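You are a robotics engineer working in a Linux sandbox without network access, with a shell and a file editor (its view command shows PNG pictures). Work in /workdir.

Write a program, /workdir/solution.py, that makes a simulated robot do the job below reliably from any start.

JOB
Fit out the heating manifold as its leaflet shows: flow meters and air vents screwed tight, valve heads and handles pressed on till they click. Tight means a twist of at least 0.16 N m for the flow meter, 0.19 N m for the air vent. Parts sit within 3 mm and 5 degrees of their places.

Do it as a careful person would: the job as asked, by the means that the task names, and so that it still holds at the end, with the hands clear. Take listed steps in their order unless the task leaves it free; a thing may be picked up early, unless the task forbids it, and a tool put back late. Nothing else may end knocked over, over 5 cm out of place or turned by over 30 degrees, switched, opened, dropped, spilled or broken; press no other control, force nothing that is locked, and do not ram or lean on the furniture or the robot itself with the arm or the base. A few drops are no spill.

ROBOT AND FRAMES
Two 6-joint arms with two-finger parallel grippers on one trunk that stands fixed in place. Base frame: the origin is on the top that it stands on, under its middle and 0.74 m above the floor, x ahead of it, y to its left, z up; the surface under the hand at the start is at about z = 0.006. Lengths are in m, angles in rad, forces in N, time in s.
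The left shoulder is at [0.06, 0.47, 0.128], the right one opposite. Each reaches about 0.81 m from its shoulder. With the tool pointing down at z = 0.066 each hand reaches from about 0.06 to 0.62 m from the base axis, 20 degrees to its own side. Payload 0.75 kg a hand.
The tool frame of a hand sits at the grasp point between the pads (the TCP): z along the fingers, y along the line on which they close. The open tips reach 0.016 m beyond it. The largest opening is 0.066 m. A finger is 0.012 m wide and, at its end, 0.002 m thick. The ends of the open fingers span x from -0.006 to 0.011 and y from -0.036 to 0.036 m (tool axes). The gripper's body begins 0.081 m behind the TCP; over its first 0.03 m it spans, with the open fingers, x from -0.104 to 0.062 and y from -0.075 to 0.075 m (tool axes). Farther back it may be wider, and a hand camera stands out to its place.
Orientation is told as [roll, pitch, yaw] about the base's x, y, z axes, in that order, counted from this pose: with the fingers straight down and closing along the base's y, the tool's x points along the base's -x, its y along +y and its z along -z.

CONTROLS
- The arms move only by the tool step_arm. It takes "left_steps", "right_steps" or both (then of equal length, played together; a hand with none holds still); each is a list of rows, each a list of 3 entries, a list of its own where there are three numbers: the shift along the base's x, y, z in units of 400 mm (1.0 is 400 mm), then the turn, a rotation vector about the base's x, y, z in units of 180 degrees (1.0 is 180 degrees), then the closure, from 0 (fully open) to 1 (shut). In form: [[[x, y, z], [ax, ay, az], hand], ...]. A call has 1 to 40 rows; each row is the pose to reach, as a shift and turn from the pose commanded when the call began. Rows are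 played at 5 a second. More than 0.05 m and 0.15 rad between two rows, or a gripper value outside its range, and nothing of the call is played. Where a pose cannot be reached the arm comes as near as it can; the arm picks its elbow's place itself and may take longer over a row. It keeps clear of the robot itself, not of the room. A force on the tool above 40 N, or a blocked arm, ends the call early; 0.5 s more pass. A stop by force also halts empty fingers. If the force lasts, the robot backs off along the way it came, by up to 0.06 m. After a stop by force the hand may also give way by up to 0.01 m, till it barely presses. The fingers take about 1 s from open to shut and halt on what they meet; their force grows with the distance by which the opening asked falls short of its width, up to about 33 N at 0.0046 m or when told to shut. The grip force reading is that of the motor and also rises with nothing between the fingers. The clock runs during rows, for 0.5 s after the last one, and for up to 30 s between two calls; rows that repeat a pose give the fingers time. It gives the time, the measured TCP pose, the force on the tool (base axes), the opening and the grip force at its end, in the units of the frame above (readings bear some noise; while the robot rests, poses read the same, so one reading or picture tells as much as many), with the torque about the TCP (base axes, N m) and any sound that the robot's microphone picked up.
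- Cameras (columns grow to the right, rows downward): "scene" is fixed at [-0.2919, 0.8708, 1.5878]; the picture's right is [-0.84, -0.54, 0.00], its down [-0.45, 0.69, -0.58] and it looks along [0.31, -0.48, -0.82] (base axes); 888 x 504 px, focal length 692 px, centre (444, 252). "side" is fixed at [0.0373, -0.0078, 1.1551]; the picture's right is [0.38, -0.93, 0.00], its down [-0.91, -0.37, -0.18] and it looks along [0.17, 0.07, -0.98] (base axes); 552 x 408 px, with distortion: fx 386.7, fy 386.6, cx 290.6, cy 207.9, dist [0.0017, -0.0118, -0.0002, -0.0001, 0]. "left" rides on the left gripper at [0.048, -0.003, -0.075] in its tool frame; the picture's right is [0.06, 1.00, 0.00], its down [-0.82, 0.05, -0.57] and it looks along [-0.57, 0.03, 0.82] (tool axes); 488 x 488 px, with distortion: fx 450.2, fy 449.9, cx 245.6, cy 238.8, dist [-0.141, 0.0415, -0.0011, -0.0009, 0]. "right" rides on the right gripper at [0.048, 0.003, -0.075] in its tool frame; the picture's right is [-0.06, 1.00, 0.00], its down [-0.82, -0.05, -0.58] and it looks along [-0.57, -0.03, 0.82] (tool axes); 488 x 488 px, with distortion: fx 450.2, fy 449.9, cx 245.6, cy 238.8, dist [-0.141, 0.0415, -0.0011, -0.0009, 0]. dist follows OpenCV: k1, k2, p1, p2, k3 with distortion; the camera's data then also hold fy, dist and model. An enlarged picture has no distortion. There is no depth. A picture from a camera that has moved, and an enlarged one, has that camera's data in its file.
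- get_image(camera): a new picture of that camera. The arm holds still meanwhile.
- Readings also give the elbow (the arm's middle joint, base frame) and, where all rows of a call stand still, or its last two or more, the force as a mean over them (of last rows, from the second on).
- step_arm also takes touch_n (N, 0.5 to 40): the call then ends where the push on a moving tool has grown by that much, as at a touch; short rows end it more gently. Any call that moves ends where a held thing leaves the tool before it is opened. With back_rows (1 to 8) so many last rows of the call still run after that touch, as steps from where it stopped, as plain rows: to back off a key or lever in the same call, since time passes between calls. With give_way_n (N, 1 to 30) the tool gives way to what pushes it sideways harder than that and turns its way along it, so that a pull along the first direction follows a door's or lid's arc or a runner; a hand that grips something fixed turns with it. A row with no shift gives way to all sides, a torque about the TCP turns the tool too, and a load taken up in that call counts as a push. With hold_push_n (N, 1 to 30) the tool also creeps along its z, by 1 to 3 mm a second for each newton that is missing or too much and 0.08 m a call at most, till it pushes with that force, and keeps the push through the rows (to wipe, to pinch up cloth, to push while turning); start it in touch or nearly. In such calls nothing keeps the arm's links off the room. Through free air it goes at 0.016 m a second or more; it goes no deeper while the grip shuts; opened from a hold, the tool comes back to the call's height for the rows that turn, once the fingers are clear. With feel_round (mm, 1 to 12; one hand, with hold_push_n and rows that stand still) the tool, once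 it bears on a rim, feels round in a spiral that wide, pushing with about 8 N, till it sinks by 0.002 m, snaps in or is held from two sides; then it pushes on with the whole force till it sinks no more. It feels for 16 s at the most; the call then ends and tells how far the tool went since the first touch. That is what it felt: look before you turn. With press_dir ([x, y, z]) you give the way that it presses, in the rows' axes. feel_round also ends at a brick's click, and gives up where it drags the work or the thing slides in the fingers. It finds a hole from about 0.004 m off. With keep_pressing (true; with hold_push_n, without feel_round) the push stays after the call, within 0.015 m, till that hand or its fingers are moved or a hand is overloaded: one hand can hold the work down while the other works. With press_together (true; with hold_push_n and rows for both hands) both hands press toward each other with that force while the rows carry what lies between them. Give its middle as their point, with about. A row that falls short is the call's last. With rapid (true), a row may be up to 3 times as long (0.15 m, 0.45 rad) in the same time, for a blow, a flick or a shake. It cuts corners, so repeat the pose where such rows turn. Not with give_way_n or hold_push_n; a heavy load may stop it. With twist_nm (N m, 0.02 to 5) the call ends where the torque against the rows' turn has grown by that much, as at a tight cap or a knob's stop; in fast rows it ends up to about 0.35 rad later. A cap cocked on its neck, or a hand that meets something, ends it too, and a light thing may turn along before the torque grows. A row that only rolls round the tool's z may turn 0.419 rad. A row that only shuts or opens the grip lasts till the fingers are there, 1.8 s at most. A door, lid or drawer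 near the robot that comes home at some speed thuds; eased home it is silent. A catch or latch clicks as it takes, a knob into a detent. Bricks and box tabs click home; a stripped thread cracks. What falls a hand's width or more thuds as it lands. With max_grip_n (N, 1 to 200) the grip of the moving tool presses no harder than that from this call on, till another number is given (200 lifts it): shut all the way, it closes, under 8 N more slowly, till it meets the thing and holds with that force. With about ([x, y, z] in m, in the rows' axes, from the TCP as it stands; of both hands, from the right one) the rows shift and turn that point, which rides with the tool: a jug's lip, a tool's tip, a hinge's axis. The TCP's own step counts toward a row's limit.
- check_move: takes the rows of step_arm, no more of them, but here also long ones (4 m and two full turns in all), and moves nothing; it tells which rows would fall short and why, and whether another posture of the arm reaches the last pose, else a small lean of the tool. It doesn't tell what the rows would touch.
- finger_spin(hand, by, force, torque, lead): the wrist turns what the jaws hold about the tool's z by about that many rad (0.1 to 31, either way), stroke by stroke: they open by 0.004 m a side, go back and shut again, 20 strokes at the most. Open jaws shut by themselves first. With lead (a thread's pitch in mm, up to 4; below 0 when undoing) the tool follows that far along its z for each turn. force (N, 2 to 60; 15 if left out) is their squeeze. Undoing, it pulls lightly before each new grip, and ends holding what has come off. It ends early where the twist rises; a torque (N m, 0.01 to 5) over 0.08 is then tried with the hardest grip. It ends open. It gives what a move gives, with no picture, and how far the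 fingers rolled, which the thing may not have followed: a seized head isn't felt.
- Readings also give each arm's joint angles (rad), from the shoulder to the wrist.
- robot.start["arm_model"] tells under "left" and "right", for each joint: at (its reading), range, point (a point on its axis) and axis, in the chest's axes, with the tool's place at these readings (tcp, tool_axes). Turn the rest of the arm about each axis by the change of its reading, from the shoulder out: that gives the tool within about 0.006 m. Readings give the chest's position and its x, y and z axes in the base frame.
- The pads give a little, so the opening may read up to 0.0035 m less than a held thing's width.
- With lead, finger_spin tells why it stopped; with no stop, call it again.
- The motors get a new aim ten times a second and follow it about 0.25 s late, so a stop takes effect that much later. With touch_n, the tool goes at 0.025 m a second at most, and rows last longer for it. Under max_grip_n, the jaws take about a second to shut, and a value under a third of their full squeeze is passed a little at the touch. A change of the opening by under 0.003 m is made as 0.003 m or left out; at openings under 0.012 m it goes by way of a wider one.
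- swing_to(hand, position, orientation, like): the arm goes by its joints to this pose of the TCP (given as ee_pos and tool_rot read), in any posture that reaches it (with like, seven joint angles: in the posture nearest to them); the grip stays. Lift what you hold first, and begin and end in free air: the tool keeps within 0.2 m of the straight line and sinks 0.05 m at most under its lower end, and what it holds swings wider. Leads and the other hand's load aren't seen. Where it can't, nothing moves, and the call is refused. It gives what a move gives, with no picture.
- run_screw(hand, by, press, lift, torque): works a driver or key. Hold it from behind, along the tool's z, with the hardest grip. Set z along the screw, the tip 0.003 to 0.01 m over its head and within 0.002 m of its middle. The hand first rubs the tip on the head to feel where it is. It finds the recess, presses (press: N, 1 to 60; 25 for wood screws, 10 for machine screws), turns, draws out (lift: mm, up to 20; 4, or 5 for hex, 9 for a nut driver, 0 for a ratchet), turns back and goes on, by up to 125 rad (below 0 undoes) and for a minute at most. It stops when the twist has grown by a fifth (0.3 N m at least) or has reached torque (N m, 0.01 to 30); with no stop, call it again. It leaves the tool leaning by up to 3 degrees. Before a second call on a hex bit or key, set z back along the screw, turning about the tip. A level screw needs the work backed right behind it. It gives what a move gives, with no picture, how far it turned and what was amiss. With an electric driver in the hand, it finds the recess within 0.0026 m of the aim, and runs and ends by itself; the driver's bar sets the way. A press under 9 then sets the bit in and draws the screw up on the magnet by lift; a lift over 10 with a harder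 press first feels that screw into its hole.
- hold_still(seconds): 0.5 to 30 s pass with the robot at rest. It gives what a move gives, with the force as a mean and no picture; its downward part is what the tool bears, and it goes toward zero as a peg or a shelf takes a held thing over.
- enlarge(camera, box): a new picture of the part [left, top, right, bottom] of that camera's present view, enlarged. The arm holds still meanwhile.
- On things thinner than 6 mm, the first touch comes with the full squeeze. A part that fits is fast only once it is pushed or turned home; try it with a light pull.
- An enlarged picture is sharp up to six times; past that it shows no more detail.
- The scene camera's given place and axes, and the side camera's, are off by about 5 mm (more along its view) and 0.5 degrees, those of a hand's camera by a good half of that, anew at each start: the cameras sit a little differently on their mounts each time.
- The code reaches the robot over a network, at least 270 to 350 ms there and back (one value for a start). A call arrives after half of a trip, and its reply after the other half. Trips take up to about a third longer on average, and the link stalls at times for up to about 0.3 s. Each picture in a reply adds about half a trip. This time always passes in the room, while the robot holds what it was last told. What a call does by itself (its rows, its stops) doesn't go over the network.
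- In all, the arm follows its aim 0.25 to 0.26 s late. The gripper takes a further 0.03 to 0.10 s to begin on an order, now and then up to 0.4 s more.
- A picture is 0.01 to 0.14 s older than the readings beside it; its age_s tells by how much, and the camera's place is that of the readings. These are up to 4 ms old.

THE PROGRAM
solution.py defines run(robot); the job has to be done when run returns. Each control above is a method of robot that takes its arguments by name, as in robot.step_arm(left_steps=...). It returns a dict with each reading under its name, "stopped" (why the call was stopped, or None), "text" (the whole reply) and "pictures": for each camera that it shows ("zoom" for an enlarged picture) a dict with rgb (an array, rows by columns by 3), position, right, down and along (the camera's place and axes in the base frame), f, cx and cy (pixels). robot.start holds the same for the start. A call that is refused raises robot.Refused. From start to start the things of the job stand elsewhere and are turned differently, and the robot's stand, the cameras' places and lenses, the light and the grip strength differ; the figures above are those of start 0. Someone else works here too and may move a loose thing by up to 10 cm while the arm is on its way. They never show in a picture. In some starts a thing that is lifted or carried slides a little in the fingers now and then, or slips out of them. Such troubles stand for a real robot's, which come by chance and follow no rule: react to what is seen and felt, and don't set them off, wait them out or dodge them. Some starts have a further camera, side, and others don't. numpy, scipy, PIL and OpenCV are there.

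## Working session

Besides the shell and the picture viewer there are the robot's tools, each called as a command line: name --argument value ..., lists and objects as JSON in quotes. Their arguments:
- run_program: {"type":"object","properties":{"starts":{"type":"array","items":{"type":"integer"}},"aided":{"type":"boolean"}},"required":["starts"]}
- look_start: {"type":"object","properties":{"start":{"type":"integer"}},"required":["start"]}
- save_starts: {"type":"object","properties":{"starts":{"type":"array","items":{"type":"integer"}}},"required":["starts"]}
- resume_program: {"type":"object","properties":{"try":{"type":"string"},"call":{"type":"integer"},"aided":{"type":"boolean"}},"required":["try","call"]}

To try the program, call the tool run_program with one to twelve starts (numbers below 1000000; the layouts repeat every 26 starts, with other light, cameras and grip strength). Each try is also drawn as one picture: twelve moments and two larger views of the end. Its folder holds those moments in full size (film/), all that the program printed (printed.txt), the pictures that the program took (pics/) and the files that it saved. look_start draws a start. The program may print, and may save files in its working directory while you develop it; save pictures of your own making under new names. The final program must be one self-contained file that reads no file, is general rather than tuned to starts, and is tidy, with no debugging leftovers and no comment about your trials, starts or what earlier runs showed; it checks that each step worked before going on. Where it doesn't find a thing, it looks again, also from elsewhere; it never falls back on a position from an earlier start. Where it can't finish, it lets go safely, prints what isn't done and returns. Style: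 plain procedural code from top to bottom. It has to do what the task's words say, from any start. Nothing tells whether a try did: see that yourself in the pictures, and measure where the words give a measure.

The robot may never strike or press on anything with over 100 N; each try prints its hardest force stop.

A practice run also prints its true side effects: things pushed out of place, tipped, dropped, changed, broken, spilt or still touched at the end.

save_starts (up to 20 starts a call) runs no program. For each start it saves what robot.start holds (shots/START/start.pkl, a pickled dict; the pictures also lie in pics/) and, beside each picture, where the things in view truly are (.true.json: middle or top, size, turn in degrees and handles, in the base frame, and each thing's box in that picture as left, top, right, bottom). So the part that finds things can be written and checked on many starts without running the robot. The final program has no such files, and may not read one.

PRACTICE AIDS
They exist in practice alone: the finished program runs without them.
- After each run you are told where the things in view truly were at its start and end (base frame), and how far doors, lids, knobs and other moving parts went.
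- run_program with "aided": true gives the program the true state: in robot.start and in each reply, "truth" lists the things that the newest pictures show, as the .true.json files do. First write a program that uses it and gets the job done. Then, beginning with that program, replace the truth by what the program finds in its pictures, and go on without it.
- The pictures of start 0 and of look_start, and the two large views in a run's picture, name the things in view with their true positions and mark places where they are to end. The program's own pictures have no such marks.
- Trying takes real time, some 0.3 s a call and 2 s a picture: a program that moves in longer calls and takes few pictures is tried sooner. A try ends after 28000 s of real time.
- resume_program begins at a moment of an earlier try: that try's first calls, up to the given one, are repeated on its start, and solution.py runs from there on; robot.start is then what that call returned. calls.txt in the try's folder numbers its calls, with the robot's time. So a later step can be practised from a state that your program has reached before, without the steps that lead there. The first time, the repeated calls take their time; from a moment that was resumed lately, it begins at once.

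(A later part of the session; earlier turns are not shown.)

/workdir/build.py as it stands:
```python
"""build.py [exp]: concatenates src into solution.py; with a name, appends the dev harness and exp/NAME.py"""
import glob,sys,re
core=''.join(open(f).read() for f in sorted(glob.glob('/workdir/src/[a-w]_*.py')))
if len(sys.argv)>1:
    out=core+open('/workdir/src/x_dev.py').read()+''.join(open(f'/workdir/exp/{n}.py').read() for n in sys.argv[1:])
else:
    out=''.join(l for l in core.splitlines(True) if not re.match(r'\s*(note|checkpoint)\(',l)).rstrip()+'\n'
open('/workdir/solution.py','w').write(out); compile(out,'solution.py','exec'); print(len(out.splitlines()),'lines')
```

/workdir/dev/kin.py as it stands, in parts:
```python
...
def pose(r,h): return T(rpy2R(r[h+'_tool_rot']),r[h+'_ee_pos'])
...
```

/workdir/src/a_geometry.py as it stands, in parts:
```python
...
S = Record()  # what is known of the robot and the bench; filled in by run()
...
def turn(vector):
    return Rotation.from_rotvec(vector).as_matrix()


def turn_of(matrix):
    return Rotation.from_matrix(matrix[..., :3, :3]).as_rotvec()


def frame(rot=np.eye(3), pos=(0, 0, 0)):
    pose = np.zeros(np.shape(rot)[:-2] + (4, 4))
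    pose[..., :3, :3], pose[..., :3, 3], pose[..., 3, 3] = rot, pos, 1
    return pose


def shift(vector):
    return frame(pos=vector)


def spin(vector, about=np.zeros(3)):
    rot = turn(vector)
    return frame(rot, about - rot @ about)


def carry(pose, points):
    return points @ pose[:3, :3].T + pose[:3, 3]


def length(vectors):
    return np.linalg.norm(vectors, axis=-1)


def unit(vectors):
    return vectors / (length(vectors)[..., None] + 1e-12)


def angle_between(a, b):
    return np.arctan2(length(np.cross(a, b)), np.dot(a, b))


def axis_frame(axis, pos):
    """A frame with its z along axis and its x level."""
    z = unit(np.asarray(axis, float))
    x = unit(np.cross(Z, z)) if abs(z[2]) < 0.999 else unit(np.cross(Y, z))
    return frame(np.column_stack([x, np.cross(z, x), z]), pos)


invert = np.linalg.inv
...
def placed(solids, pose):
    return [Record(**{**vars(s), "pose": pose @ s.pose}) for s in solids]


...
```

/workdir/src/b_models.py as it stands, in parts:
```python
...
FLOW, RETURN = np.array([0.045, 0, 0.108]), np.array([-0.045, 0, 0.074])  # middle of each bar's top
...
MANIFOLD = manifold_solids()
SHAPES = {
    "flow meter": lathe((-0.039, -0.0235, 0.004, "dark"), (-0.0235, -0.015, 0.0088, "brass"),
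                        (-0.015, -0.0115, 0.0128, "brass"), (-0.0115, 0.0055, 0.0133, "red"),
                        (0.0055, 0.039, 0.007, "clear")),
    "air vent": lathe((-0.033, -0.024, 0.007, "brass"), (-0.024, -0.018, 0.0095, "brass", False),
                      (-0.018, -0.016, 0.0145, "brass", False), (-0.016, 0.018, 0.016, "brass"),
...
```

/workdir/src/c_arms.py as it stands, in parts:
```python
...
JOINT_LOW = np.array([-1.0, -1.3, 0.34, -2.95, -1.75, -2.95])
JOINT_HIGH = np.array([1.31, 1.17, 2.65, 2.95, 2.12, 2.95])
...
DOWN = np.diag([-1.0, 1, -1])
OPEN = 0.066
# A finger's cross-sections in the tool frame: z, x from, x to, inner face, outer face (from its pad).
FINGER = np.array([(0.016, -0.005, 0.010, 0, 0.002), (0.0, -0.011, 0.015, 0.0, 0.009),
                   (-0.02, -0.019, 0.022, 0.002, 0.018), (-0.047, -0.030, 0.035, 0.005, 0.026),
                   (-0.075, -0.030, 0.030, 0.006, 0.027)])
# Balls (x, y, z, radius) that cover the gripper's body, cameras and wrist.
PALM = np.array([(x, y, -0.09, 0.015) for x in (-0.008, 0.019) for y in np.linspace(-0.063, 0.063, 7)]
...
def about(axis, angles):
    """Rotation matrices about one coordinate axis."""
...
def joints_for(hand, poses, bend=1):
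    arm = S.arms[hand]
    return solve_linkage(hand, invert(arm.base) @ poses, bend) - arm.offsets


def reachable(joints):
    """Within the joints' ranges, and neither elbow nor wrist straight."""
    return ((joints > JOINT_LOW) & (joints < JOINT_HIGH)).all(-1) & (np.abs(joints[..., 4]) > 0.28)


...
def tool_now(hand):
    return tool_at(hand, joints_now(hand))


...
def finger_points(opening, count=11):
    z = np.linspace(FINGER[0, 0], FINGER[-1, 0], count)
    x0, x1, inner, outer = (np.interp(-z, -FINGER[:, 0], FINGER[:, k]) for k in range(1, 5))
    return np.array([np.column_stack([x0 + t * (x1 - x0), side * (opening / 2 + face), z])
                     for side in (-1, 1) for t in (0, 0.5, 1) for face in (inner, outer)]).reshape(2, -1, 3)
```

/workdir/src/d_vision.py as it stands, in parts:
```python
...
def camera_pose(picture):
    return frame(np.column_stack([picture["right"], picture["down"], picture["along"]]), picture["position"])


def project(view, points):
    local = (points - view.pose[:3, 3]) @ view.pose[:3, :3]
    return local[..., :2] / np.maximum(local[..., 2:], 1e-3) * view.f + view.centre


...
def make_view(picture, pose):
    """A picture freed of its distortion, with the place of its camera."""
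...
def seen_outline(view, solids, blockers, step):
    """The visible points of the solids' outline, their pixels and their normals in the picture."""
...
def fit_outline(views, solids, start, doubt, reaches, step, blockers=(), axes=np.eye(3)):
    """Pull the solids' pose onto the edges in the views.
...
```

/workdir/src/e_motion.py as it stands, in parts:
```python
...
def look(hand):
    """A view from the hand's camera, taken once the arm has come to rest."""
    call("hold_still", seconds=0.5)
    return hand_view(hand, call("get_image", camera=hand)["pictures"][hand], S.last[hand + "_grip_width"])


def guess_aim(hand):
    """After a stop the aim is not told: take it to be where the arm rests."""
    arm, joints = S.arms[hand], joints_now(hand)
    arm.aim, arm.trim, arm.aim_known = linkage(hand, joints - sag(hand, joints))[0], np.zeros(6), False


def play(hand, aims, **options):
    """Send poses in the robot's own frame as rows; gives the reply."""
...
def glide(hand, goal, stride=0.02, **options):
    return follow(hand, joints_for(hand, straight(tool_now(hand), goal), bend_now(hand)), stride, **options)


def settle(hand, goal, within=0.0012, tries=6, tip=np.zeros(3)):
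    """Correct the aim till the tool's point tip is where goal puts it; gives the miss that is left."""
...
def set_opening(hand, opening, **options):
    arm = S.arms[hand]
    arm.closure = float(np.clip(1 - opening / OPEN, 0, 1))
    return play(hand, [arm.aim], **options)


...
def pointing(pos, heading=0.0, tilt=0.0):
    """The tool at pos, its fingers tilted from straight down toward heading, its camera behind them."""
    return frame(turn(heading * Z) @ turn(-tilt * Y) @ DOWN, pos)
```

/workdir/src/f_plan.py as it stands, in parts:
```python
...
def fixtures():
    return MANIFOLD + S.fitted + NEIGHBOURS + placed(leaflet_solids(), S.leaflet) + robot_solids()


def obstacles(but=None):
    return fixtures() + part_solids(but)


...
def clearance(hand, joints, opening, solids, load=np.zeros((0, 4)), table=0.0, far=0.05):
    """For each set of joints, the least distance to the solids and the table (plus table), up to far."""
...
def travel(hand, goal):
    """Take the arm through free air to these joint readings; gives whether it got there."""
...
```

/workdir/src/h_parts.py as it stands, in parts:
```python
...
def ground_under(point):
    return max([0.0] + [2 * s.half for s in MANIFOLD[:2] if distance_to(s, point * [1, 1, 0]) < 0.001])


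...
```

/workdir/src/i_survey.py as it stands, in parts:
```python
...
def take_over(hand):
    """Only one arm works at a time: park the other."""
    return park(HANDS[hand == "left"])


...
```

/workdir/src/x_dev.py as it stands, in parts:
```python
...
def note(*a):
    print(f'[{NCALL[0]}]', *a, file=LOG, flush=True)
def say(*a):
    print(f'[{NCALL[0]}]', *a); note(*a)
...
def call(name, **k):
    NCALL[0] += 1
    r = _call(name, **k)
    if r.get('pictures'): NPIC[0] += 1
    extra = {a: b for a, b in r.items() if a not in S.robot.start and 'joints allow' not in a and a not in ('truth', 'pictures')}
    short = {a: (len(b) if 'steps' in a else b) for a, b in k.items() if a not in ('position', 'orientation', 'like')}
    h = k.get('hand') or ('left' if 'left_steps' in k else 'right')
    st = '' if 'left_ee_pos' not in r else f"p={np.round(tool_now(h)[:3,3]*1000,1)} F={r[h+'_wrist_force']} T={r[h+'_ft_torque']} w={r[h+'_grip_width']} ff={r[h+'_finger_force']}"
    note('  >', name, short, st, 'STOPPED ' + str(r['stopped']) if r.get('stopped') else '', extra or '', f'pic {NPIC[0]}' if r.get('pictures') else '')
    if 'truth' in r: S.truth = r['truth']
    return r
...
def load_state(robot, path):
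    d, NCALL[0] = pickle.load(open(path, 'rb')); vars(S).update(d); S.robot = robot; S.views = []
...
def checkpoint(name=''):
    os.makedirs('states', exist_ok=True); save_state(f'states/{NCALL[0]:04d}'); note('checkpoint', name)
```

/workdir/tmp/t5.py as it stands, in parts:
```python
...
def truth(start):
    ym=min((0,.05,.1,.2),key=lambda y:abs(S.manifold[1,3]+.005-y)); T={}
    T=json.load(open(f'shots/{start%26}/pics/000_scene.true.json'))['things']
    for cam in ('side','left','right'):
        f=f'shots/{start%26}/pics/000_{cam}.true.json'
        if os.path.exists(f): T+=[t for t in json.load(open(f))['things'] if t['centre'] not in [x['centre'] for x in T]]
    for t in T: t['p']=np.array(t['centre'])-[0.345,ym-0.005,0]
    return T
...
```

resume_program --try "020_start26" --call 104

```text
start 26: the program ran to its end; ended at 384 s after 76 calls; force stops 1, the hardest at 40 N; side effects: none; picture: runs/021_start26/film.png
truly, at the start (base frame, m): flow meter middle [0.469, -0.252, 0.013], turned 133.0 degrees; flow meter middle [0.395, -0.192, 0.013], turned -109.0 degrees; flow meter middle [0.238, -0.144, 0.013], turned -133.0 degrees; flow meter middle [0.108, -0.102, 0.013], turned 80.0 degrees; air vent middle [0.285, -0.368, 0.017], turned -30.0 degrees; air vent middle [0.435, -0.311, 0.016], turned -176.0 degrees; valve head middle [0.471, 0.096, 0.02], turned -96.0 degrees; valve head middle [0.342, 0.226, 0.02], turned 71.0 degrees; valve head middle [0.219, 0.135, 0.02], turned 137.0 degrees; valve head middle [0.51, 0.347, 0.02], turned -115.0 degrees; valve handle middle [0.129, 0.156, 0.008], turned 93.0 degrees; valve handle middle [0.248, 0.021, 0.008], turned 103.0 degrees; manifold leaflet middle [0.614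, 0.005, 0.133], turned -90.0 degrees
truly, at the end (base frame, m): flow meter middle [0.469, -0.252, 0.013], turned 133.0 degrees; flow meter middle [0.394, -0.195, 0.013], turned -107.0 degrees; flow meter middle [0.238, -0.144, 0.013], turned -133.0 degrees; flow meter middle [0.108, -0.102, 0.013], turned 80.0 degrees; air vent middle [0.285, -0.368, 0.017], turned -30.0 degrees; air vent middle [0.435, -0.311, 0.016], turned -176.0 degrees; valve head middle [0.471, 0.096, 0.02], turned -96.0 degrees; valve head middle [0.342, 0.226, 0.02], turned 71.0 degrees; valve head middle [0.219, 0.135, 0.02], turned 137.0 degrees; valve head middle [0.51, 0.347, 0.02], turned -115.0 degrees; valve handle middle [0.129, 0.156, 0.008], turned 93.0 degrees; valve handle middle [0.248, 0.021, 0.008], turned 103.0 degrees; manifold leaflet middle [0.614, 0.005, 0.133], turned -90.0 degrees; consumer unit cover middle [0.355, -0.53, 0.013], turned -90.0 degrees; cable grommet middle [0.21, -0.58, 0.023], turned -90.0 degrees
[109] -x [-7.9  1.3  1.4] [-1.3 -2.2] [-18.0, -23.3, 7.0] None
[112] -x [-11.6   2.7  -8.1] [-1.3 -1.9] [-17.4, -23.5, 8.0] None
[115] -x [-15.3   2.6 -17.5] [-1.4 -1.9] [-18.0, -25.5, 7.8] None
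[119] -x [-20.7   2.1 -31.8] [-2.  -2.6] [-20.9, -29.4, 10.5] None
[122] -x [-24.    2.5 -41.5] [-1.8 -2.6] [-21.4, -30.2, 10.4] None
[125] -x [-27.2   5.4 -54.4] [-1.7 -2.9] [-17.8, -29.3, 6.8] None
[128] -x [-26.5   3.4 -64.5] [-1.5 -2.5] [-17.1, -27.6, 7.6] None
[134] y [-1.2  9.6 -2.2] [-1.9 -2.6] [-19.4, -25.1, 6.8] None
[137] y [ -0.6  13.5 -10.6] [-1.8 -2.4] [-19.1, -26.7, 9.4] None
[140] y [  0.6  18.1 -21.4] [-2.  -2.5] [-20.7, -29.3, 10.2] None
[143] y [  1.9  22.6 -31.6] [-1.7 -2.3] [-21.3, -29.8, 10.5] None
[146] y [  3.   24.7 -42.3] [-1.7 -2.7] [-19.0, -29.9, 9.5] None
[149] y [  1.1  27.9 -51.7] [-2.1 -2.4] [-0.8, -1.3, 0.5] stopped in row 9 (right hand): the force on the tool passed its limit at 40 N (the readings are from after the stop); the commanded pose is now the measured one
[153] y [  4.1  26.9 -63.7] [-1.5 -2.5] [-17.4, -29.2, 6.9] None
[160] +x [12.7 -1.6 -1.1] [-1.6 -2.5] [-19.0, -26.1, 7.2] None
[163] +x [ 14.8  -2.5 -11.5] [-1.5 -2.6] [-17.2, -24.6, 6.9] None
[166] +x [ 16.9  -2.9 -21.4] [-1.6 -2.6] [-15.3, -23.9, 8.6] None
[169] +x [ 18.8  -2.  -31.9] [-1.7 -2.3] [-19.1, -27.2, 7.6] None
[172] +x [ 23.8  -5.5 -40.1] [-1.2 -2.2] [-17.3, -26.2, 10.9] None
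[175] +x [ 27.8  -5.9 -52.7] [-1.5 -2.6] [-17.8, -29.4, 8.5] None
[178] +x [ 27.8  -3.9 -63.4] [-1.4 -2.1] [-15.0, -24.7, 7.4] None
```

```bash
cd /workdir; python3 - <<'E'
s=open('src/c_arms.py').read()
a=s.index('FINGER = np.array'); b=s.index('# Balls (x, y, z')
s=s[:a]+'''FINGER = np.array([(0.016, -0.004, 0.0095, 0, 0.002), (0.0, -0.009, 0.013, 0.0, 0.009),
                   (-0.03, -0.0205, 0.0195, 0.002, 0.022), (-0.053, -0.028, 0.028, 0.005, 0.028),
                   (-0.075, -0.028, 0.028, 0.006, 0.028)])
'''+s[b:]
open('src/c_arms.py','w').write(s)
E
cat > src/j_grips.py <<'E'
# ---------------------------------------------------------------- choosing grips

# For each part: its width where it is gripped from the side, and how far above its middle that is.
GRIP_WIDTH = {"flow meter": 0.0266, "air vent": 0.032, "valve head": 0.04, "red handle": 0.056, "blue handle": 0.056}
GRIP_HEIGHT = {"flow meter": -0.002, "air vent": 0.004, "valve head": 0.006, "red handle": 0.005, "blue handle": 0.005}
PAD_X = 0.002  # the pads' middle in the tool frame
CIRCLE = np.arange(36) * np.pi / 18


def is_handle(kind):
    return kind.endswith("handle")


def opening_for(kind):
    return min(GRIP_WIDTH[kind] + 0.016, OPEN)


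def grip_pose(kind, slant, flip, depth):
    """The tool in the part's frame: slanted away from its top, closing along its x, the part depth toward the tips."""
    return (shift(GRIP_HEIGHT[kind] * Z) @ spin(slant * X) @ frame(DOWN) @ spin((flip - 0.5) * np.pi * Z)
            @ shift((-PAD_X, 0, -depth)))


def turned_about_axis(kind, pose):
    """The poses in which the part looks the same."""
    if is_handle(kind):
        return pose @ frame(about(2, np.array([0, np.pi])))
    return axis_frame(pose[:3, 2], pose[:3, 3]) @ frame(about(2, CIRCLE))


def rate_paths(hand, paths, opening, solids, load=np.zeros((0, 4))):
    """For short paths of tool poses: how well the arm can follow each (below 0: not at all), and its joints."""
    merits, postures = np.full(len(paths), -1.0), np.zeros((*paths.shape[:2], 6))
    for bend in (1, -1):
        joints = joints_for(hand, paths, bend)
        able = np.nonzero(reachable(joints).all(1) & (np.abs(np.diff(joints, axis=1)).max((1, 2)) < 0.6))[0]
        if len(able):
            joints = joints[able]
            gaps = clearance(hand, joints.reshape(-1, 6), opening, solids, load, 0.008, 0.015).reshape(len(able), -1).min(1)
            merit = (np.where(gaps > 0.002, 1 + 100 * np.minimum(gaps, 0.01), -9) - 0.04 * np.abs(joints[:, 0, 3])
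                     - np.maximum(0.6 - np.abs(joints[..., 4]).min(1), 0) - np.maximum(0.7 - joints[..., 2].min(1), 0)
                     - 0.5 * np.maximum(0.25 - np.minimum(joints - JOINT_LOW, JOINT_HIGH - joints)[..., [0, 3, 5]].min((1, 2)), 0))
            better = merit > merits[able]
            merits[able[better]], postures[able[better]] = merit[better], joints[better]
    return merits, postures


def ways_to_pick(hand, kind, pose, solids, slants):
    """For each grip that can be taken on the part, the best way to take it."""
    tips, ground, styles, tools = finger_points(opening_for(kind), 4).reshape(-1, 3), ground_under(pose[:3, 3]), [], []
    for slant, flip, twin in product(slants, (0, 1), turned_about_axis(kind, pose)):
        tool = twin @ grip_pose(kind, slant, flip, 0)
        depth = max(ground + 0.003 - carry(tool, tips)[:, 2].min(), 0) / max(-tool[2, 2], 0.01)
        if tool[2, 2] < -0.3 and depth < 0.0135 and abs(tool[2, 1]) < 0.4:
            styles.append((slant, flip, round(max(depth, 0.002) / 0.002) * 0.002))
            tools.append(tool @ shift(-styles[-1][2] * Z))
    if not tools:
        return {}
    tools = np.array(tools)
    paths = np.stack([tools @ shift(-back * Z) for back in (0.055, 0.025, 0)], 1)
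    merits, postures = rate_paths(hand, paths, opening_for(kind), solids)
    merits = np.where(merits > 0, merits - 0.8 * np.abs(tools[:, 2, 1]) - 15 * np.array(styles)[:, 2], -1)
    return {styles[i]: Record(merit=merits[i], joints=postures[i], tool=tools[i]) for i in np.argsort(merits) if merits[i] > 0}


def way_to_put(hand, kind, grip, poses, solids, rise=0.045):
    """The best way to lower the part (grip: its pose in the tool frame) into one of these poses and leave it, or None."""
    tools = poses @ invert(grip)
    tools = tools[tools[:, 2, 2] < 0.05]
    if not len(tools):
        return None
    paths = np.stack([shift(rise * Z) @ tools, shift(rise / 2 * Z) @ tools, tools, tools @ shift(-0.04 * Z)], 1)
    merits, postures = rate_paths(hand, paths, opening_for(kind), solids)
    best = merits.argmax()
    return Record(merit=merits[best], joints=postures[best], tool=tools[best]) if merits[best] > 0 else None


E
cat > exp/common.py <<'E'
def origin():
    ym=min((0,.05,.1,.2),key=lambda y:abs(S.manifold[1,3]+.005-y)); return np.array([0.345,ym-0.005,0])
def spy(point, rad=0.06, cam='scene', tag=''):
    p=S.robot.start['pictures'].get(cam) or S.fixed[cam]; v=make_view(p, invert(S.manifold)@camera_pose(p)); H,W=p['rgb'].shape[:2]
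    u=project(v,np.array(point,float))-20*('dist' in p); r=rad*v.f/((point-v.pose[:3,3])@v.pose[:3,2]); a=r*W/H
    u=np.clip(u,[a,r],[W-a,H-r]); q=call('enlarge',camera=cam,box=[int(b) for b in (u[0]-a,u[1]-r,u[0]+a,u[1]+r)])['pictures']['zoom']
    im=q['rgb'][...,::-1].copy(); im=im[:,(W-H)//2:(W+H)//2].copy(); cv2.putText(im,f'{NCALL[0]} {tag}',(4,22),0,0.8,(0,255,255),2)
    os.makedirs('spy',exist_ok=True); cv2.imwrite(f'spy/{NCALL[0]:04d}.png',im); tr(point,tag)
def tr(point,tag=''):
    if hasattr(S,'truth'):
        T=S.truth['things'] if isinstance(S.truth,dict) else S.truth
        for t in T:
            c=np.array(t['centre'])-origin()
            if length(c-point)<0.045 and t['name'] in('flow meter','air vent','valve head','valve handle'): say('truth',tag,t['name'],np.round(c*1000),t['yaw'],t['tilt'])
def show(view,solids,tag=''):
    im=cv2.resize(view.rgb[...,::-1],None,fx=1.5,fy=1.5,interpolation=cv2.INTER_CUBIC)
    for u in seen_outline(view,solids,[],0.0012)[1]: im[int((u[1]+.5)*1.5),int((u[0]+.5)*1.5)]=(0,255,0)
    e=view.free&~(cv2.erode(view.free.astype('u1'),np.ones((3,3)))>0); im[cv2.resize(e.astype('u1'),None,fx=1.5,fy=1.5,interpolation=0)>0]=(255,0,255)
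    cv2.putText(im,f'{NCALL[0]} {tag}',(4,22),0,0.8,(0,255,255),2); os.makedirs('spy',exist_ok=True); cv2.imwrite(f'spy/{NCALL[0]:04d}_h.png',im)
def resume(robot,run,n):
    load_state(robot,f'/workdir/runs/{run}/states/{n:04d}.pkl')
    import json,glob; S.fixed={}
    base=sorted(glob.glob(f"/workdir/runs/020_{run.split('_')[1]}/pics/000_s*.json"))
    for f in base:
        p={k:(np.array(v) if isinstance(v,list) else v) for k,v in json.load(open(f)).items()}; p['rgb']=cv2.imread(f[:-5]+'.png'); S.fixed[f.split('_')[-1][:-5]]=p
def nearest(kind,xy): return min((p for p in S.parts if p.kind==kind),key=lambda p:length(p.pose[:2,3]-xy))
def plan(hand,part,seat,slants=np.radians(np.arange(30,91,7.5))):
    sol=obstacles(part); picks=ways_to_pick(hand,part.kind,part.pose,sol,slants); out=[]
    for st,p in picks.items():
        w=way_to_put(hand,part.kind,invert(grip_pose(part.kind,*st)),turned_about_axis(part.kind,seat),sol)
        if w: out.append((p.merit+w.merit-0.5*abs(st[0]-0.85),st,p,w))
    o=max(out,key=lambda o:o[0]); say('plan',len(picks),len(out),np.round(o[1],3),round(o[2].merit,2),round(o[3].merit,2)); note(o[2].joints[-1],o[3].joints[2]); return o[1:]
def in_hand(hand,part,doubt=(0.003,0.001,0.003,0.02,0.1,0.02),tag=''):
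    v=look(hand); sol=SHAPES[part.kind]
    f=fit_outline([v],sol,v.tool@part.grip,doubt,(14,10,7,5,3,2),0.001,axes=v.tool[:3,:3]); g=invert(v.tool)@f.pose
    say('in hand',tag,round(f.share,2),f.count,'d',np.round((g[:3,3]-part.grip[:3,3])*1000,1),np.round(np.degrees(np.cross(part.grip[:3,2],g[:3,2])),1),'at',np.round(f.pose[:3,3]*1000,1),np.round(np.degrees(f.pose[:2,2]),1)); part.grip=g
    tr(f.pose[:3,3]); m=fit_outline([v],MANIFOLD,np.eye(4),[0.003]*3+[0.01]*3,(10,7,5,3,2),0.002,placed(sol,f.pose))
    if m.count>100: say('  manifold',round(m.share,2),m.count,np.round((carry(m.pose,f.pose[:3,3])-f.pose[:3,3])*1000,1),np.round(np.degrees(turn_of(m.pose)),1))
    show(v,placed(sol,f.pose)+placed(MANIFOLD,m.pose),tag)
def pick(hand,part,way):
    take_over(hand); set_opening(hand,opening_for(part.kind)); assert travel(hand,way.joints[0]); v=look(hand)
    f=fit_outline([v],SHAPES[part.kind],part.pose,[0.004,0.004,0.001,0.02,0.02,0.05],(14,10,7,5,3,2),0.001,fixtures()); say('pre',round(f.share,2),np.round((f.pose[:3,3]-part.pose[:3,3])*1000,1),np.round(np.degrees(turn_of(f.pose@invert(part.pose))),1)); show(v,placed(SHAPES[part.kind],f.pose))
    G=f.pose@invert(part.pose)@way.tool; part.pose=f.pose
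    glide(hand,G@shift(-0.012*Z)); settle(hand,G@shift(-0.012*Z),0.0015); glide(hand,G,0.006); say('at grasp',np.round((invert(G)@tool_now(hand))[:3,3]*1000,1))
    set_opening(hand,0); part.grip=invert(tool_now(hand))@part.pose; part.grip[1,3]=0; S.parts.remove(part); S.arms[hand].held=part
    say('grip',S.last[hand+'_grip_width'],S.last[hand+'_finger_force']); glide(hand,shift(0.03*Z)@G@shift(-0.03*Z))
def tip_report(hand,part,target,tag=''):
    P=tool_now(hand)@part.grip; say(tag,'centre-target',np.round((P[:3,3]-target)*1000,1),'tilt',np.round(np.degrees(P[:2,2]),1),'F',S.last[hand+'_wrist_force'],(S.last['stopped'] or '')[:60])
def upright(hand,part,pos):
    P=tool_now(hand)@part.grip; a=np.cross(P[:3,2],Z); R=turn(unit(a)*angle_between(P[:3,2],Z))@P[:3,:3]
    if is_handle(part.kind): R=turn(np.sign(R[1,0])*np.pi/2*Z)
    return frame(R,pos)@invert(part.grip)
E
cat > exp/e1.py <<'E'
def run(robot):
    resume(robot,'020_start26',104); h='right'
    m=nearest('flow meter',(-0.107,-0.139)); port=FLOW-0.075*Y; seat=port+0.015*Z
    st,p,w=plan(h,m,shift(seat+0.0085*Z)); pick(h,m,p); in_hand(h,m)
    assert travel(h,w.joints[0]); in_hand(h,m,tag='above'); checkpoint()
    G=upright(h,m,seat)
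    glide(h,shift(0.03*Z)@G); settle(h,shift(0.028*Z)@G,0.001,6,m.grip[:3,3]); in_hand(h,m,tag='pin')
    G=upright(h,m,seat); glide(h,shift(0.013*Z)@G,0.005); settle(h,shift(0.013*Z)@G,0.0008,6,m.grip[:3,3]); tip_report(h,m,seat,'above')
    glide(h,shift(-0.002*Z)@G,0.003,touch_n=4); tip_report(h,m,seat,'touch'); in_hand(h,m,tag='touch')
    play(h,[S.arms[h].aim]*5,hold_push_n=5,press_dir=[0,0,-1]); tip_report(h,m,seat,'push'); in_hand(h,m,tag='push')
    P=tool_now(h)@m.grip; set_opening(h,0.045); S.arms[h].held=None; m.pose=P; S.parts.append(m)
    glide(h,tool_now(h)@shift(-0.04*Z)); show(look(h),placed(SHAPES[m.kind],P),'left'); tr(seat); checkpoint()
    T=np.array([pointing(port+(0.0235+0.004)*Z,a)@shift(-0*X) for a in CIRCLE]); me,q=rate_paths(h,np.stack([shift(0.06*Z)@T,T],1),0.045,obstacles(m)); k=me.argmax(); G=T[k]; say('top',me[k],q[k,1])
    assert travel(h,q[k,0]); glide(h,shift(0.03*Z)@G); settle(h,shift(0.03*Z)@G); show(look(h),placed(SHAPES[m.kind],P)+MANIFOLD); glide(h,G); settle(h,G); checkpoint()
    for i in range(3):
        r=call('finger_spin',hand=h,by=12,force=15,torque=0.25,lead=1.5); guess_aim(h); say(r['stopped'],np.round(tool_now(h)[:3,3]*1000,1)); show(look(h),MANIFOLD,'spun'); tr(seat)
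    note(r['text'])
E
python3 build.py common e1
```

```text
1264 lines
```

resume_program --try "020_start26" --call 104 --aided true

```text
start 26: the program ran to its end; ended at 527 s after 55 calls; force stops 0; side effects: none; picture: runs/022_start26/film.png
truly, at the start (base frame, m): flow meter middle [0.469, -0.252, 0.013], turned 133.0 degrees; flow meter middle [0.395, -0.192, 0.013], turned -109.0 degrees; flow meter middle [0.238, -0.144, 0.013], turned -133.0 degrees; flow meter middle [0.108, -0.102, 0.013], turned 80.0 degrees; air vent middle [0.285, -0.368, 0.017], turned -30.0 degrees; air vent middle [0.435, -0.311, 0.016], turned -176.0 degrees; valve head middle [0.471, 0.096, 0.02], turned -96.0 degrees; valve head middle [0.342, 0.226, 0.02], turned 71.0 degrees; valve head middle [0.219, 0.135, 0.02], turned 137.0 degrees; valve head middle [0.51, 0.347, 0.02], turned -115.0 degrees; valve handle middle [0.129, 0.156, 0.008], turned 93.0 degrees; valve handle middle [0.248, 0.021, 0.008], turned 103.0 degrees; manifold leaflet middle [0.614, 0.005, 0.133], turned -90.0 degrees
truly, at the end (base frame, m): flow meter middle [0.469, -0.252, 0.013], turned 133.0 degrees; flow meter middle [0.395, -0.192, 0.013], turned -109.0 degrees; flow meter middle [0.39, -0.08, 0.126], turned -149.0 degrees; flow meter middle [0.108, -0.102, 0.013], turned 80.0 degrees; air vent middle [0.285, -0.368, 0.017], turned -30.0 degrees; air vent middle [0.435, -0.311, 0.016], turned -176.0 degrees; valve head middle [0.471, 0.096, 0.02], turned -96.0 degrees; valve head middle [0.342, 0.226, 0.02], turned 71.0 degrees; valve head middle [0.219, 0.135, 0.02], turned 137.0 degrees; valve head middle [0.51, 0.347, 0.02], turned -115.0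 degrees; valve handle middle [0.129, 0.156, 0.008], turned 93.0 degrees; valve handle middle [0.248, 0.021, 0.008], turned 103.0 degrees; manifold leaflet middle [0.614, 0.005, 0.133], turned -90.0 degrees
[104] plan 6 4 [1.309 0.    0.008] 1.38 1.95
[109] pre 0.5 [ 0.7  1.2 -0. ] [ 0.3  0.3 -0. ]
[114] at grasp [-0.3 -2.7 -3.6]
[115] grip 0.0246 33.0
[118] in hand  0.47 502 d [-0.3 -0.4  1.5] [-0.3  3.5  1.3] at [-111.3 -132.3   67.6] [-41.1  39.6]
[118]   manifold 0.8 153 [0.1 0.1 0.7] [0. 0. 0.]
[121] in hand above 0.68 508 d [-0.3 -0.1 -0.8] [-0.  -4.1  0.7] at [ 39.3 -72.  174.7] [1.3 1.4]
[125] in hand pin 0.66 507 d [0. 0. 0.] [ 0.   0.1 -0.1] at [ 44.9 -75.  149.1] [-0.3  0.1]
[125]   manifold 0.57 426 [1.1 1.  0.5] [ 0.1  0.4 -0.2]
[126] above centre-target [ 0.2  0.1 11.9] tilt [-0.3 -0. ] F [1.0, 0.8, 2.2] 
[127] touch centre-target [-0.2  1.2  6.2] tilt [-0.3 -0.1] F [-2.7, -0.8, -0.4] stopped in row 5 (right hand): the force on the tool changed
[129] in hand touch 0.53 509 d [ 0.  -0.   0.3] [-0.1  0.8  0.3] at [ 44.6 -73.6 129.1] [-0.6  0.7]
[129]   manifold 0.7 246 [0.1 0.  0.3] [-0.   0.2  0.1]
[130] push centre-target [-0.4  1.4  6.2] tilt [-0.4  0.4] F [-1.1, -2.2, 7.5] 
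[132] in hand push 0.51 506 d [-0.  0.  0.] [-0.   0.4  0.1] at [ 44.6 -73.6 129.1] [-0.6  0.7]
[132]   manifold 0.6 179 [0.5 0.6 0.1] [-0.1 -0.1 -0.1]
[136] top 1.9983673841929206 [ 0.8864  0.5751  1.0412 -0.0408  1.5301  0.9275]
[151] None [ 50.1 -78.2 134.3]
[154] the twist at the wrist rose to the torque asked for [ 45.8 -74.9 113.2]
[157] the twist at the wrist rose to the torque asked for [ 45.7 -74.8 111.5]
```

```bash
cd /workdir; sed -n '/top 1.99/,$p' runs/022_start26/log.txt | cut -c1-420; cat dev/spy.py; python3 dev/spy.py 022_start26 0 99 4
```

```text
[136] top 1.9983673841929206 [ 0.8864  0.5751  1.0412 -0.0408  1.5301  0.9275]
[137]   > swing_to {'hand': 'right'} p=[  75.8 -111.9  127.1] F=[-2.6, -0.6, -0.3] T=[0.03, -0.02, -0.07] w=0.0445 ff=0.0   
[138]   > step_arm {'right_steps': 31} p=[ 47.3 -78.2 198. ] F=[-5.7, -6.4, -2.5] T=[0.01, -0.08, 0.02] w=0.0445 ff=0.0   
[139]   > step_arm {'right_steps': 4} p=[ 48.6 -76.6 160.4] F=[4.8, 5.6, 1.5] T=[-0.06, 0.0, 0.05] w=0.0445 ff=0.1   
[140]   > step_arm {'right_steps': 1} p=[ 43.7 -76.1 164.4] F=[1.0, 0.3, -3.0] T=[0.02, -0.1, -0.02] w=0.0445 ff=0.0   
[141]   > step_arm {'right_steps': 1} p=[ 43.6 -74.4 167.4] F=[-0.1, 0.3, -2.2] T=[0.01, 0.04, 0.04] w=0.0445 ff=0.1   
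[142]   > step_arm {'right_steps': 1} p=[ 44.4 -73.7 167.7] F=[-2.0, -3.2, -1.7] T=[0.1, 0.0, 0.05] w=0.0445 ff=0.0   
[143]   > step_arm {'right_steps': 1} p=[ 43.6 -74.3 168.7] F=[-6.4, -6.7, -2.1] T=[0.02, -0.09, 0.06] w=0.0445 ff=0.0   
[144]   > step_arm {'right_steps': 1} p=[ 44.6 -73.6 168. ] F=[-3.3, -3.6, -1.8] T=[-0.08, 0.04, 0.03] w=0.0445 ff=0.1   
[145]   > step_arm {'right_steps': 1} p=[ 45.8 -74.4 166.3] F=[0.5, 0.0, 1.4] T=[0.02, -0.04, 0.01] w=0.0445 ff=0.1   
[146]   > hold_still {'seconds': 0.5} p=[ 45.8 -74.5 165.9] F=[0.7, 1.0, 1.4] T=[-0.06, -0.06, -0.01] w=0.0445 ff=0.1  {'left_mean force': [-0.02, 0.16, 0.48], 'right_mean force': [0.19, 0.38, 1.83]} 
[147]   > get_image {'camera': 'right'}    pic 8
[148]   > step_arm {'right_steps': 4} p=[ 46.8 -75.2 132.9] F=[1.2, 1.2, 1.4] T=[-0.08, -0.01, -0.02] w=0.0445 ff=0.0   
[149]   > step_arm {'right_steps': 1} p=[ 45.6 -77.5 133.6] F=[-4.6, -5.6, -0.9] T=[0.08, -0.02, -0.03] w=0.0445 ff=0.0   
[150]   > step_arm {'right_steps': 1} p=[ 44.6 -74.9 136.8] F=[-4.8, -6.4, -0.8] T=[-0.01, 0.0, -0.05] w=0.0445 ff=0.1   
[150] checkpoint 
[151]   > finger_spin {'hand': 'right', 'by': 12, 'force': 15, 'torque': 0.25, 'lead': 1.5} p=[ 50.1 -78.2 134.3] F=[1.2, 0.5, 0.2] T=[-0.03, -0.04, 0.02] w=0.0655 ff=0.0  {'left_mean force': [0.02, 0.15, -0.13], 'right_mean force': [1.29, 1.93, 0.62], 'fingers rolled': 4.904, 'strokes': 4} 
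[151] None [ 50.1 -78.2 134.3]
[152]   > hold_still {'seconds': 0.5} p=[ 50.1 -78.3 134.3] F=[0.4, 1.5, 0.6] T=[-0.02, 0.05, 0.01] w=0.0655 ff=0.1  {'left_mean force': [-0.01, -0.08, -0.07], 'right_mean force': [0.91, 1.11, 0.06]} 
[153]   > get_image {'camera': 'right'}    pic 9
[154]   > finger_spin {'hand': 'right', 'by': 12, 'force': 15, 'torque': 0.25, 'lead': 1.5} p=[ 45.8 -74.9 113.2] F=[1.7, 3.3, 0.3] T=[-0.06, 0.0, -0.03] w=0.0659 ff=0.0 STOPPED the twist at the wrist rose to the torque asked for {'left_mean force': [0.1, -0.15, 0.01], 'right_mean force': [1.83, 2.72, 1.0], 'fingers rolled': 3.019, 'strokes': 5} 
[154] the twist at the wrist rose to the torque asked for [ 45.8 -74.9 113.2]
[155]   > hold_still {'seconds': 0.5} p=[ 45.8 -74.9 113.1] F=[1.6, 1.4, 1.2] T=[-0.11, 0.0, -0.04] w=0.0659 ff=0.1  {'left_mean force': [0.21, -0.39, 0.11], 'right_mean force': [1.98, 2.5, 0.52]} 
[156]   > get_image {'camera': 'right'}    pic 10
[157]   > finger_spin {'hand': 'right', 'by': 12, 'force': 15, 'torque': 0.25, 'lead': 1.5} p=[ 45.7 -74.8 111.5] F=[2.9, 4.3, 0.8] T=[-0.06, 0.09, -0.02] w=0.0659 ff=0.0 STOPPED the twist at the wrist rose to the torque asked for {'left_mean force': [0.05, -0.24, 0.04], 'right_mean force': [2.67, 3.16, 0.93], 'fingers rolled': 0.0, 'strokes': 2} 
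[157] the twist at the wrist rose to the torque asked for [ 45.7 -74.8 111.5]
[158]   > hold_still {'seconds': 0.5} p=[ 45.7 -74.9 111.4] F=[2.4, 3.0, 1.3] T=[0.0, 0.04, -0.04] w=0.0659 ff=0.0  {'left_mean force': [-0.16, -0.14, -0.12], 'right_mean force': [2.32, 3.05, 0.81]} 
[159]   > get_image {'camera': 'right'}    pic 11
[159] t: 524.9
left_ee_pos: [0.3043, 0.5459, 0.3555]
left_tool_rot: [0.089, -0.277, -0.014]
left_wrist_force: [-0.7, 0.4, -0.5]
left_mean force: [0.05, -0.24, 0.04]
left_ft_torque: [0.03, 0.04, 0.0]
left_grip_width: 0.0659
left_finger_force: 0.0
left_joint angles: [-0.298, -0.445, 0.0, 1.595, -0.002, 1.7, -0.302]
left_elbow: [-0.012, 0.4483, 0.4239]
right_ee_pos: [0.3906, -0.0783, 0.1099]
right_tool_rot: [0.0, -0.014, -1.627]
right_wrist_force: [2.9, 4.3, 0.8]
right_mean force: [2.67, 3.16, 0.93]
right_ft_torque: [-0.06, 0.09, -0.02]
right_grip_width: 0.0659
right_finger_force: 0.0
right_joint angles: [0.873, 0.593, 0.0, 1.091, -0.007, 1.47, 2.499]
right_elbow: [0.1989, -0.3041, 0.344]
chest position: [0.0, 0.0, 0.1279]
chest axes: [[1.0, 0.0, 0.0], [0.0, 1.0, 0.0], [0.0, 0.0, 1.0]]
fingers rolled: 0.0
strokes: 2
stopped: the twist at the wrist rose to the torque asked for
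import sys,glob; exec(open('/workdir/dev/lib.py').read())
run=glob.glob(f'/workdir/runs/{sys.argv[1]}*')[0]; a,b=(int(sys.argv[2]),int(sys.argv[3])) if len(sys.argv)>3 else (0,1e9)
fs=[f for f in sorted(glob.glob(run+'/spy/*.png')) if a<=int(os.path.basename(f)[:4])<=b]
cols=int(sys.argv[4]) if len(sys.argv)>4 else 4
sheet([cv2.imread(f) for f in fs],cols,'/workdir/tmp/a.png',1600//cols if cols>2 else 700)Traceback (most recent call last):
  File "/workdir/dev/spy.py", line 5, in <module>
    sheet([cv2.imread(f) for f in fs],cols,'/workdir/tmp/a.png',1600//cols if cols>2 else 700)
    ~~~~~^^^^^^^^^^^^^^^^^^^^^^^^^^^^^^^^^^^^^^^^^^^^^^^^^^^^^^^^^^^^^^^^^^^^^^^^^^^^^^^^^^^^^
  File "<string>", line 25, in sheet
ValueError: max() iterable argument is empty
```

View /workdir/tmp/a.png

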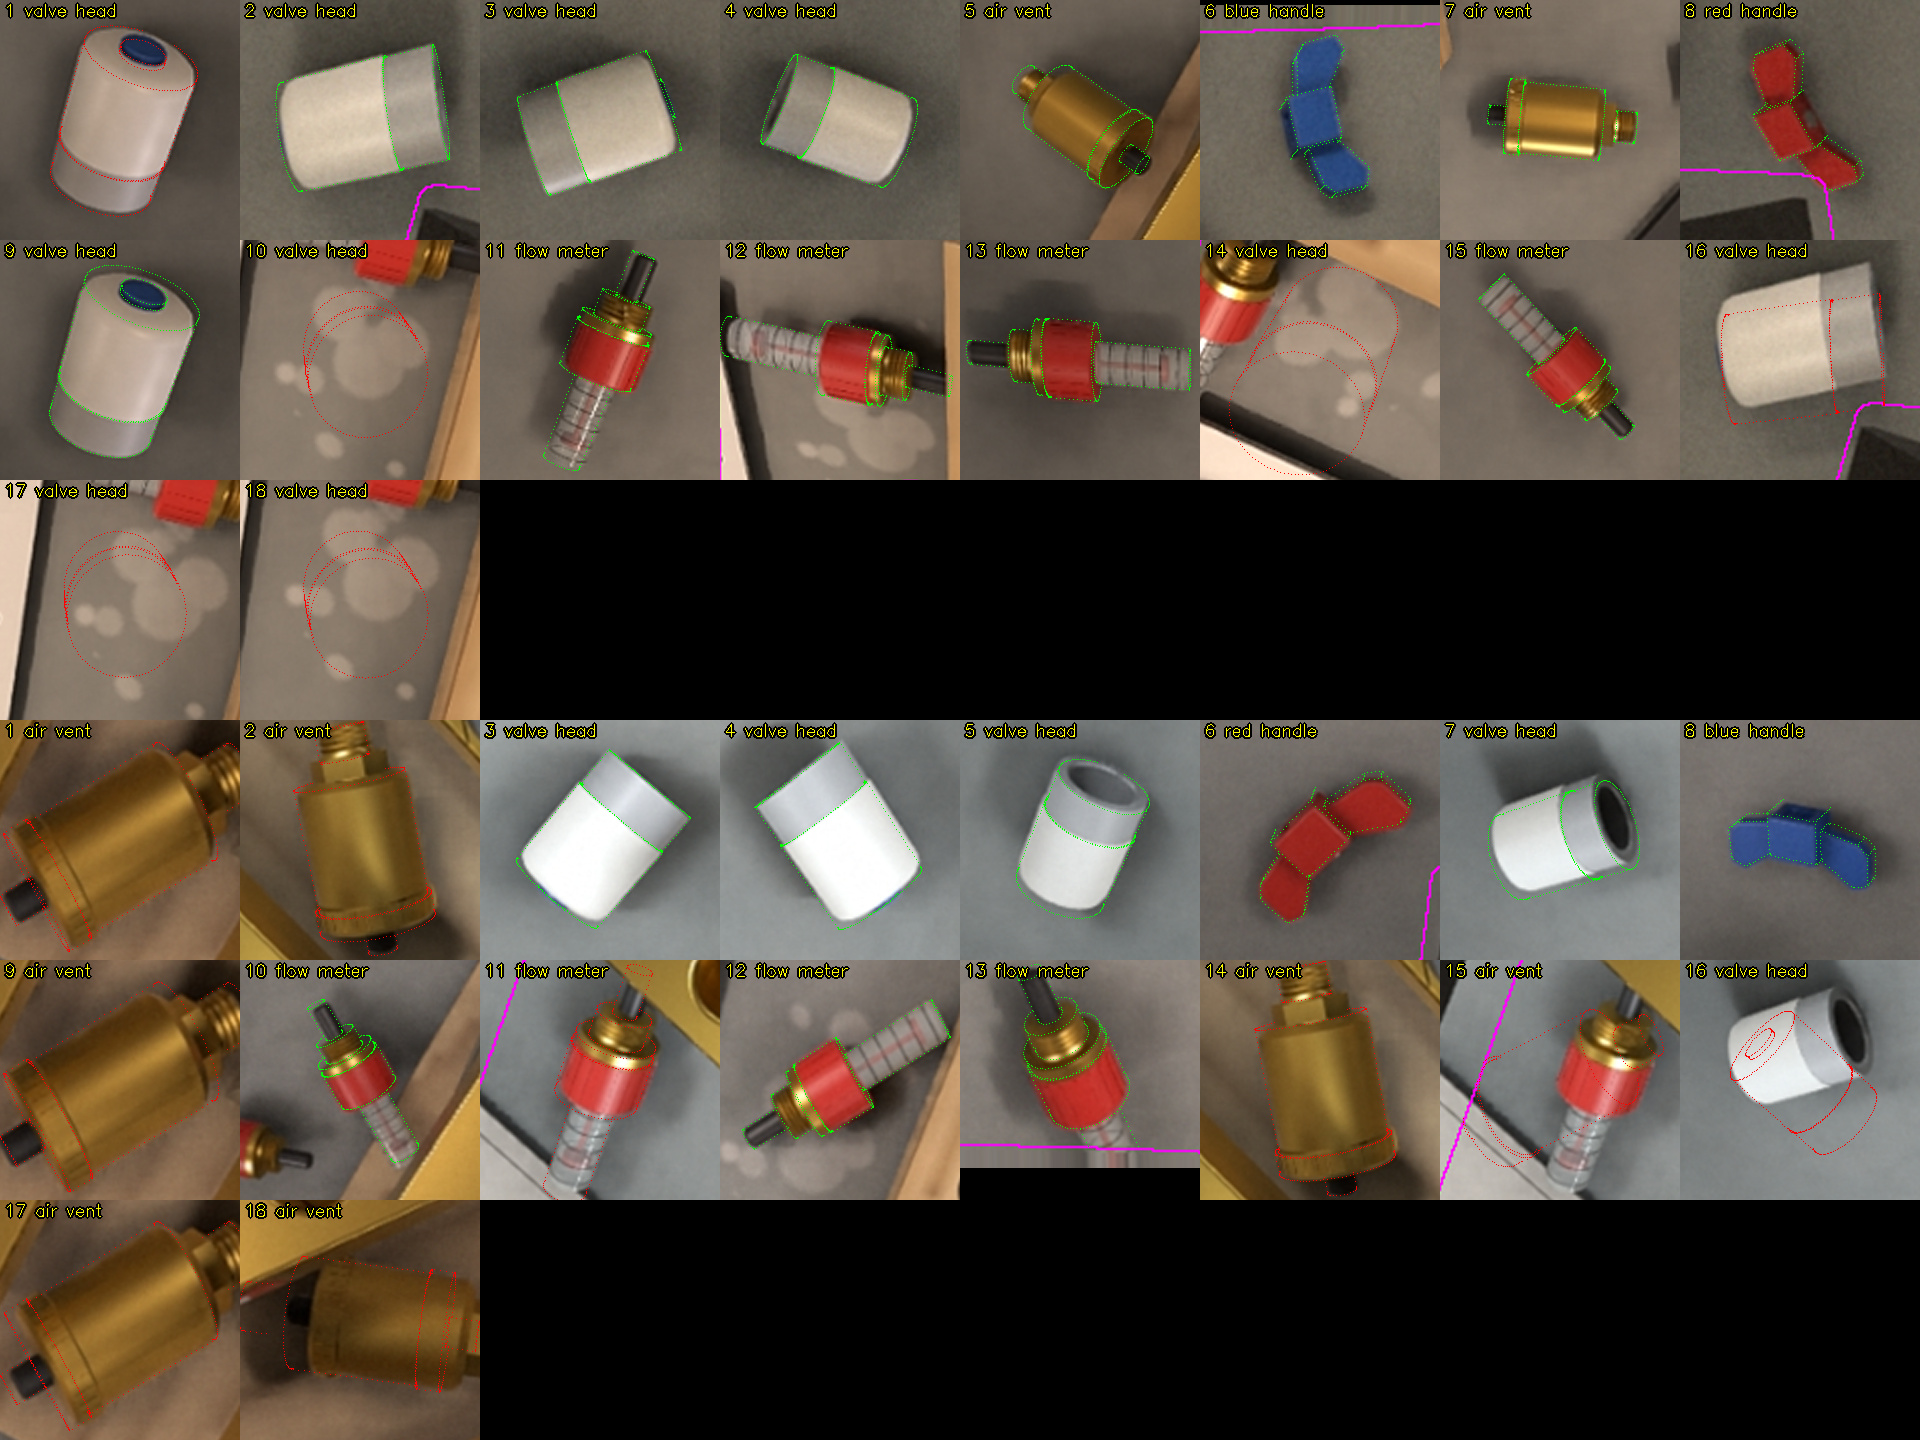

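```bash
cd /workdir; python3 dev/spy.py 022_start26 0 999 4; cat runs/022_start26/calls.txt | tail -12
```

```text
148 297.4 s step_arm
149 298.5 s step_arm
150 299.6 s step_arm
151 360.6 s finger_spin
152 362.0 s hold_still
153 362.3 s get_image
154 457.1 s finger_spin
155 458.5 s hold_still
156 458.8 s get_image
157 524.9 s finger_spin
158 526.3 s hold_still
159 526.7 s get_image
```

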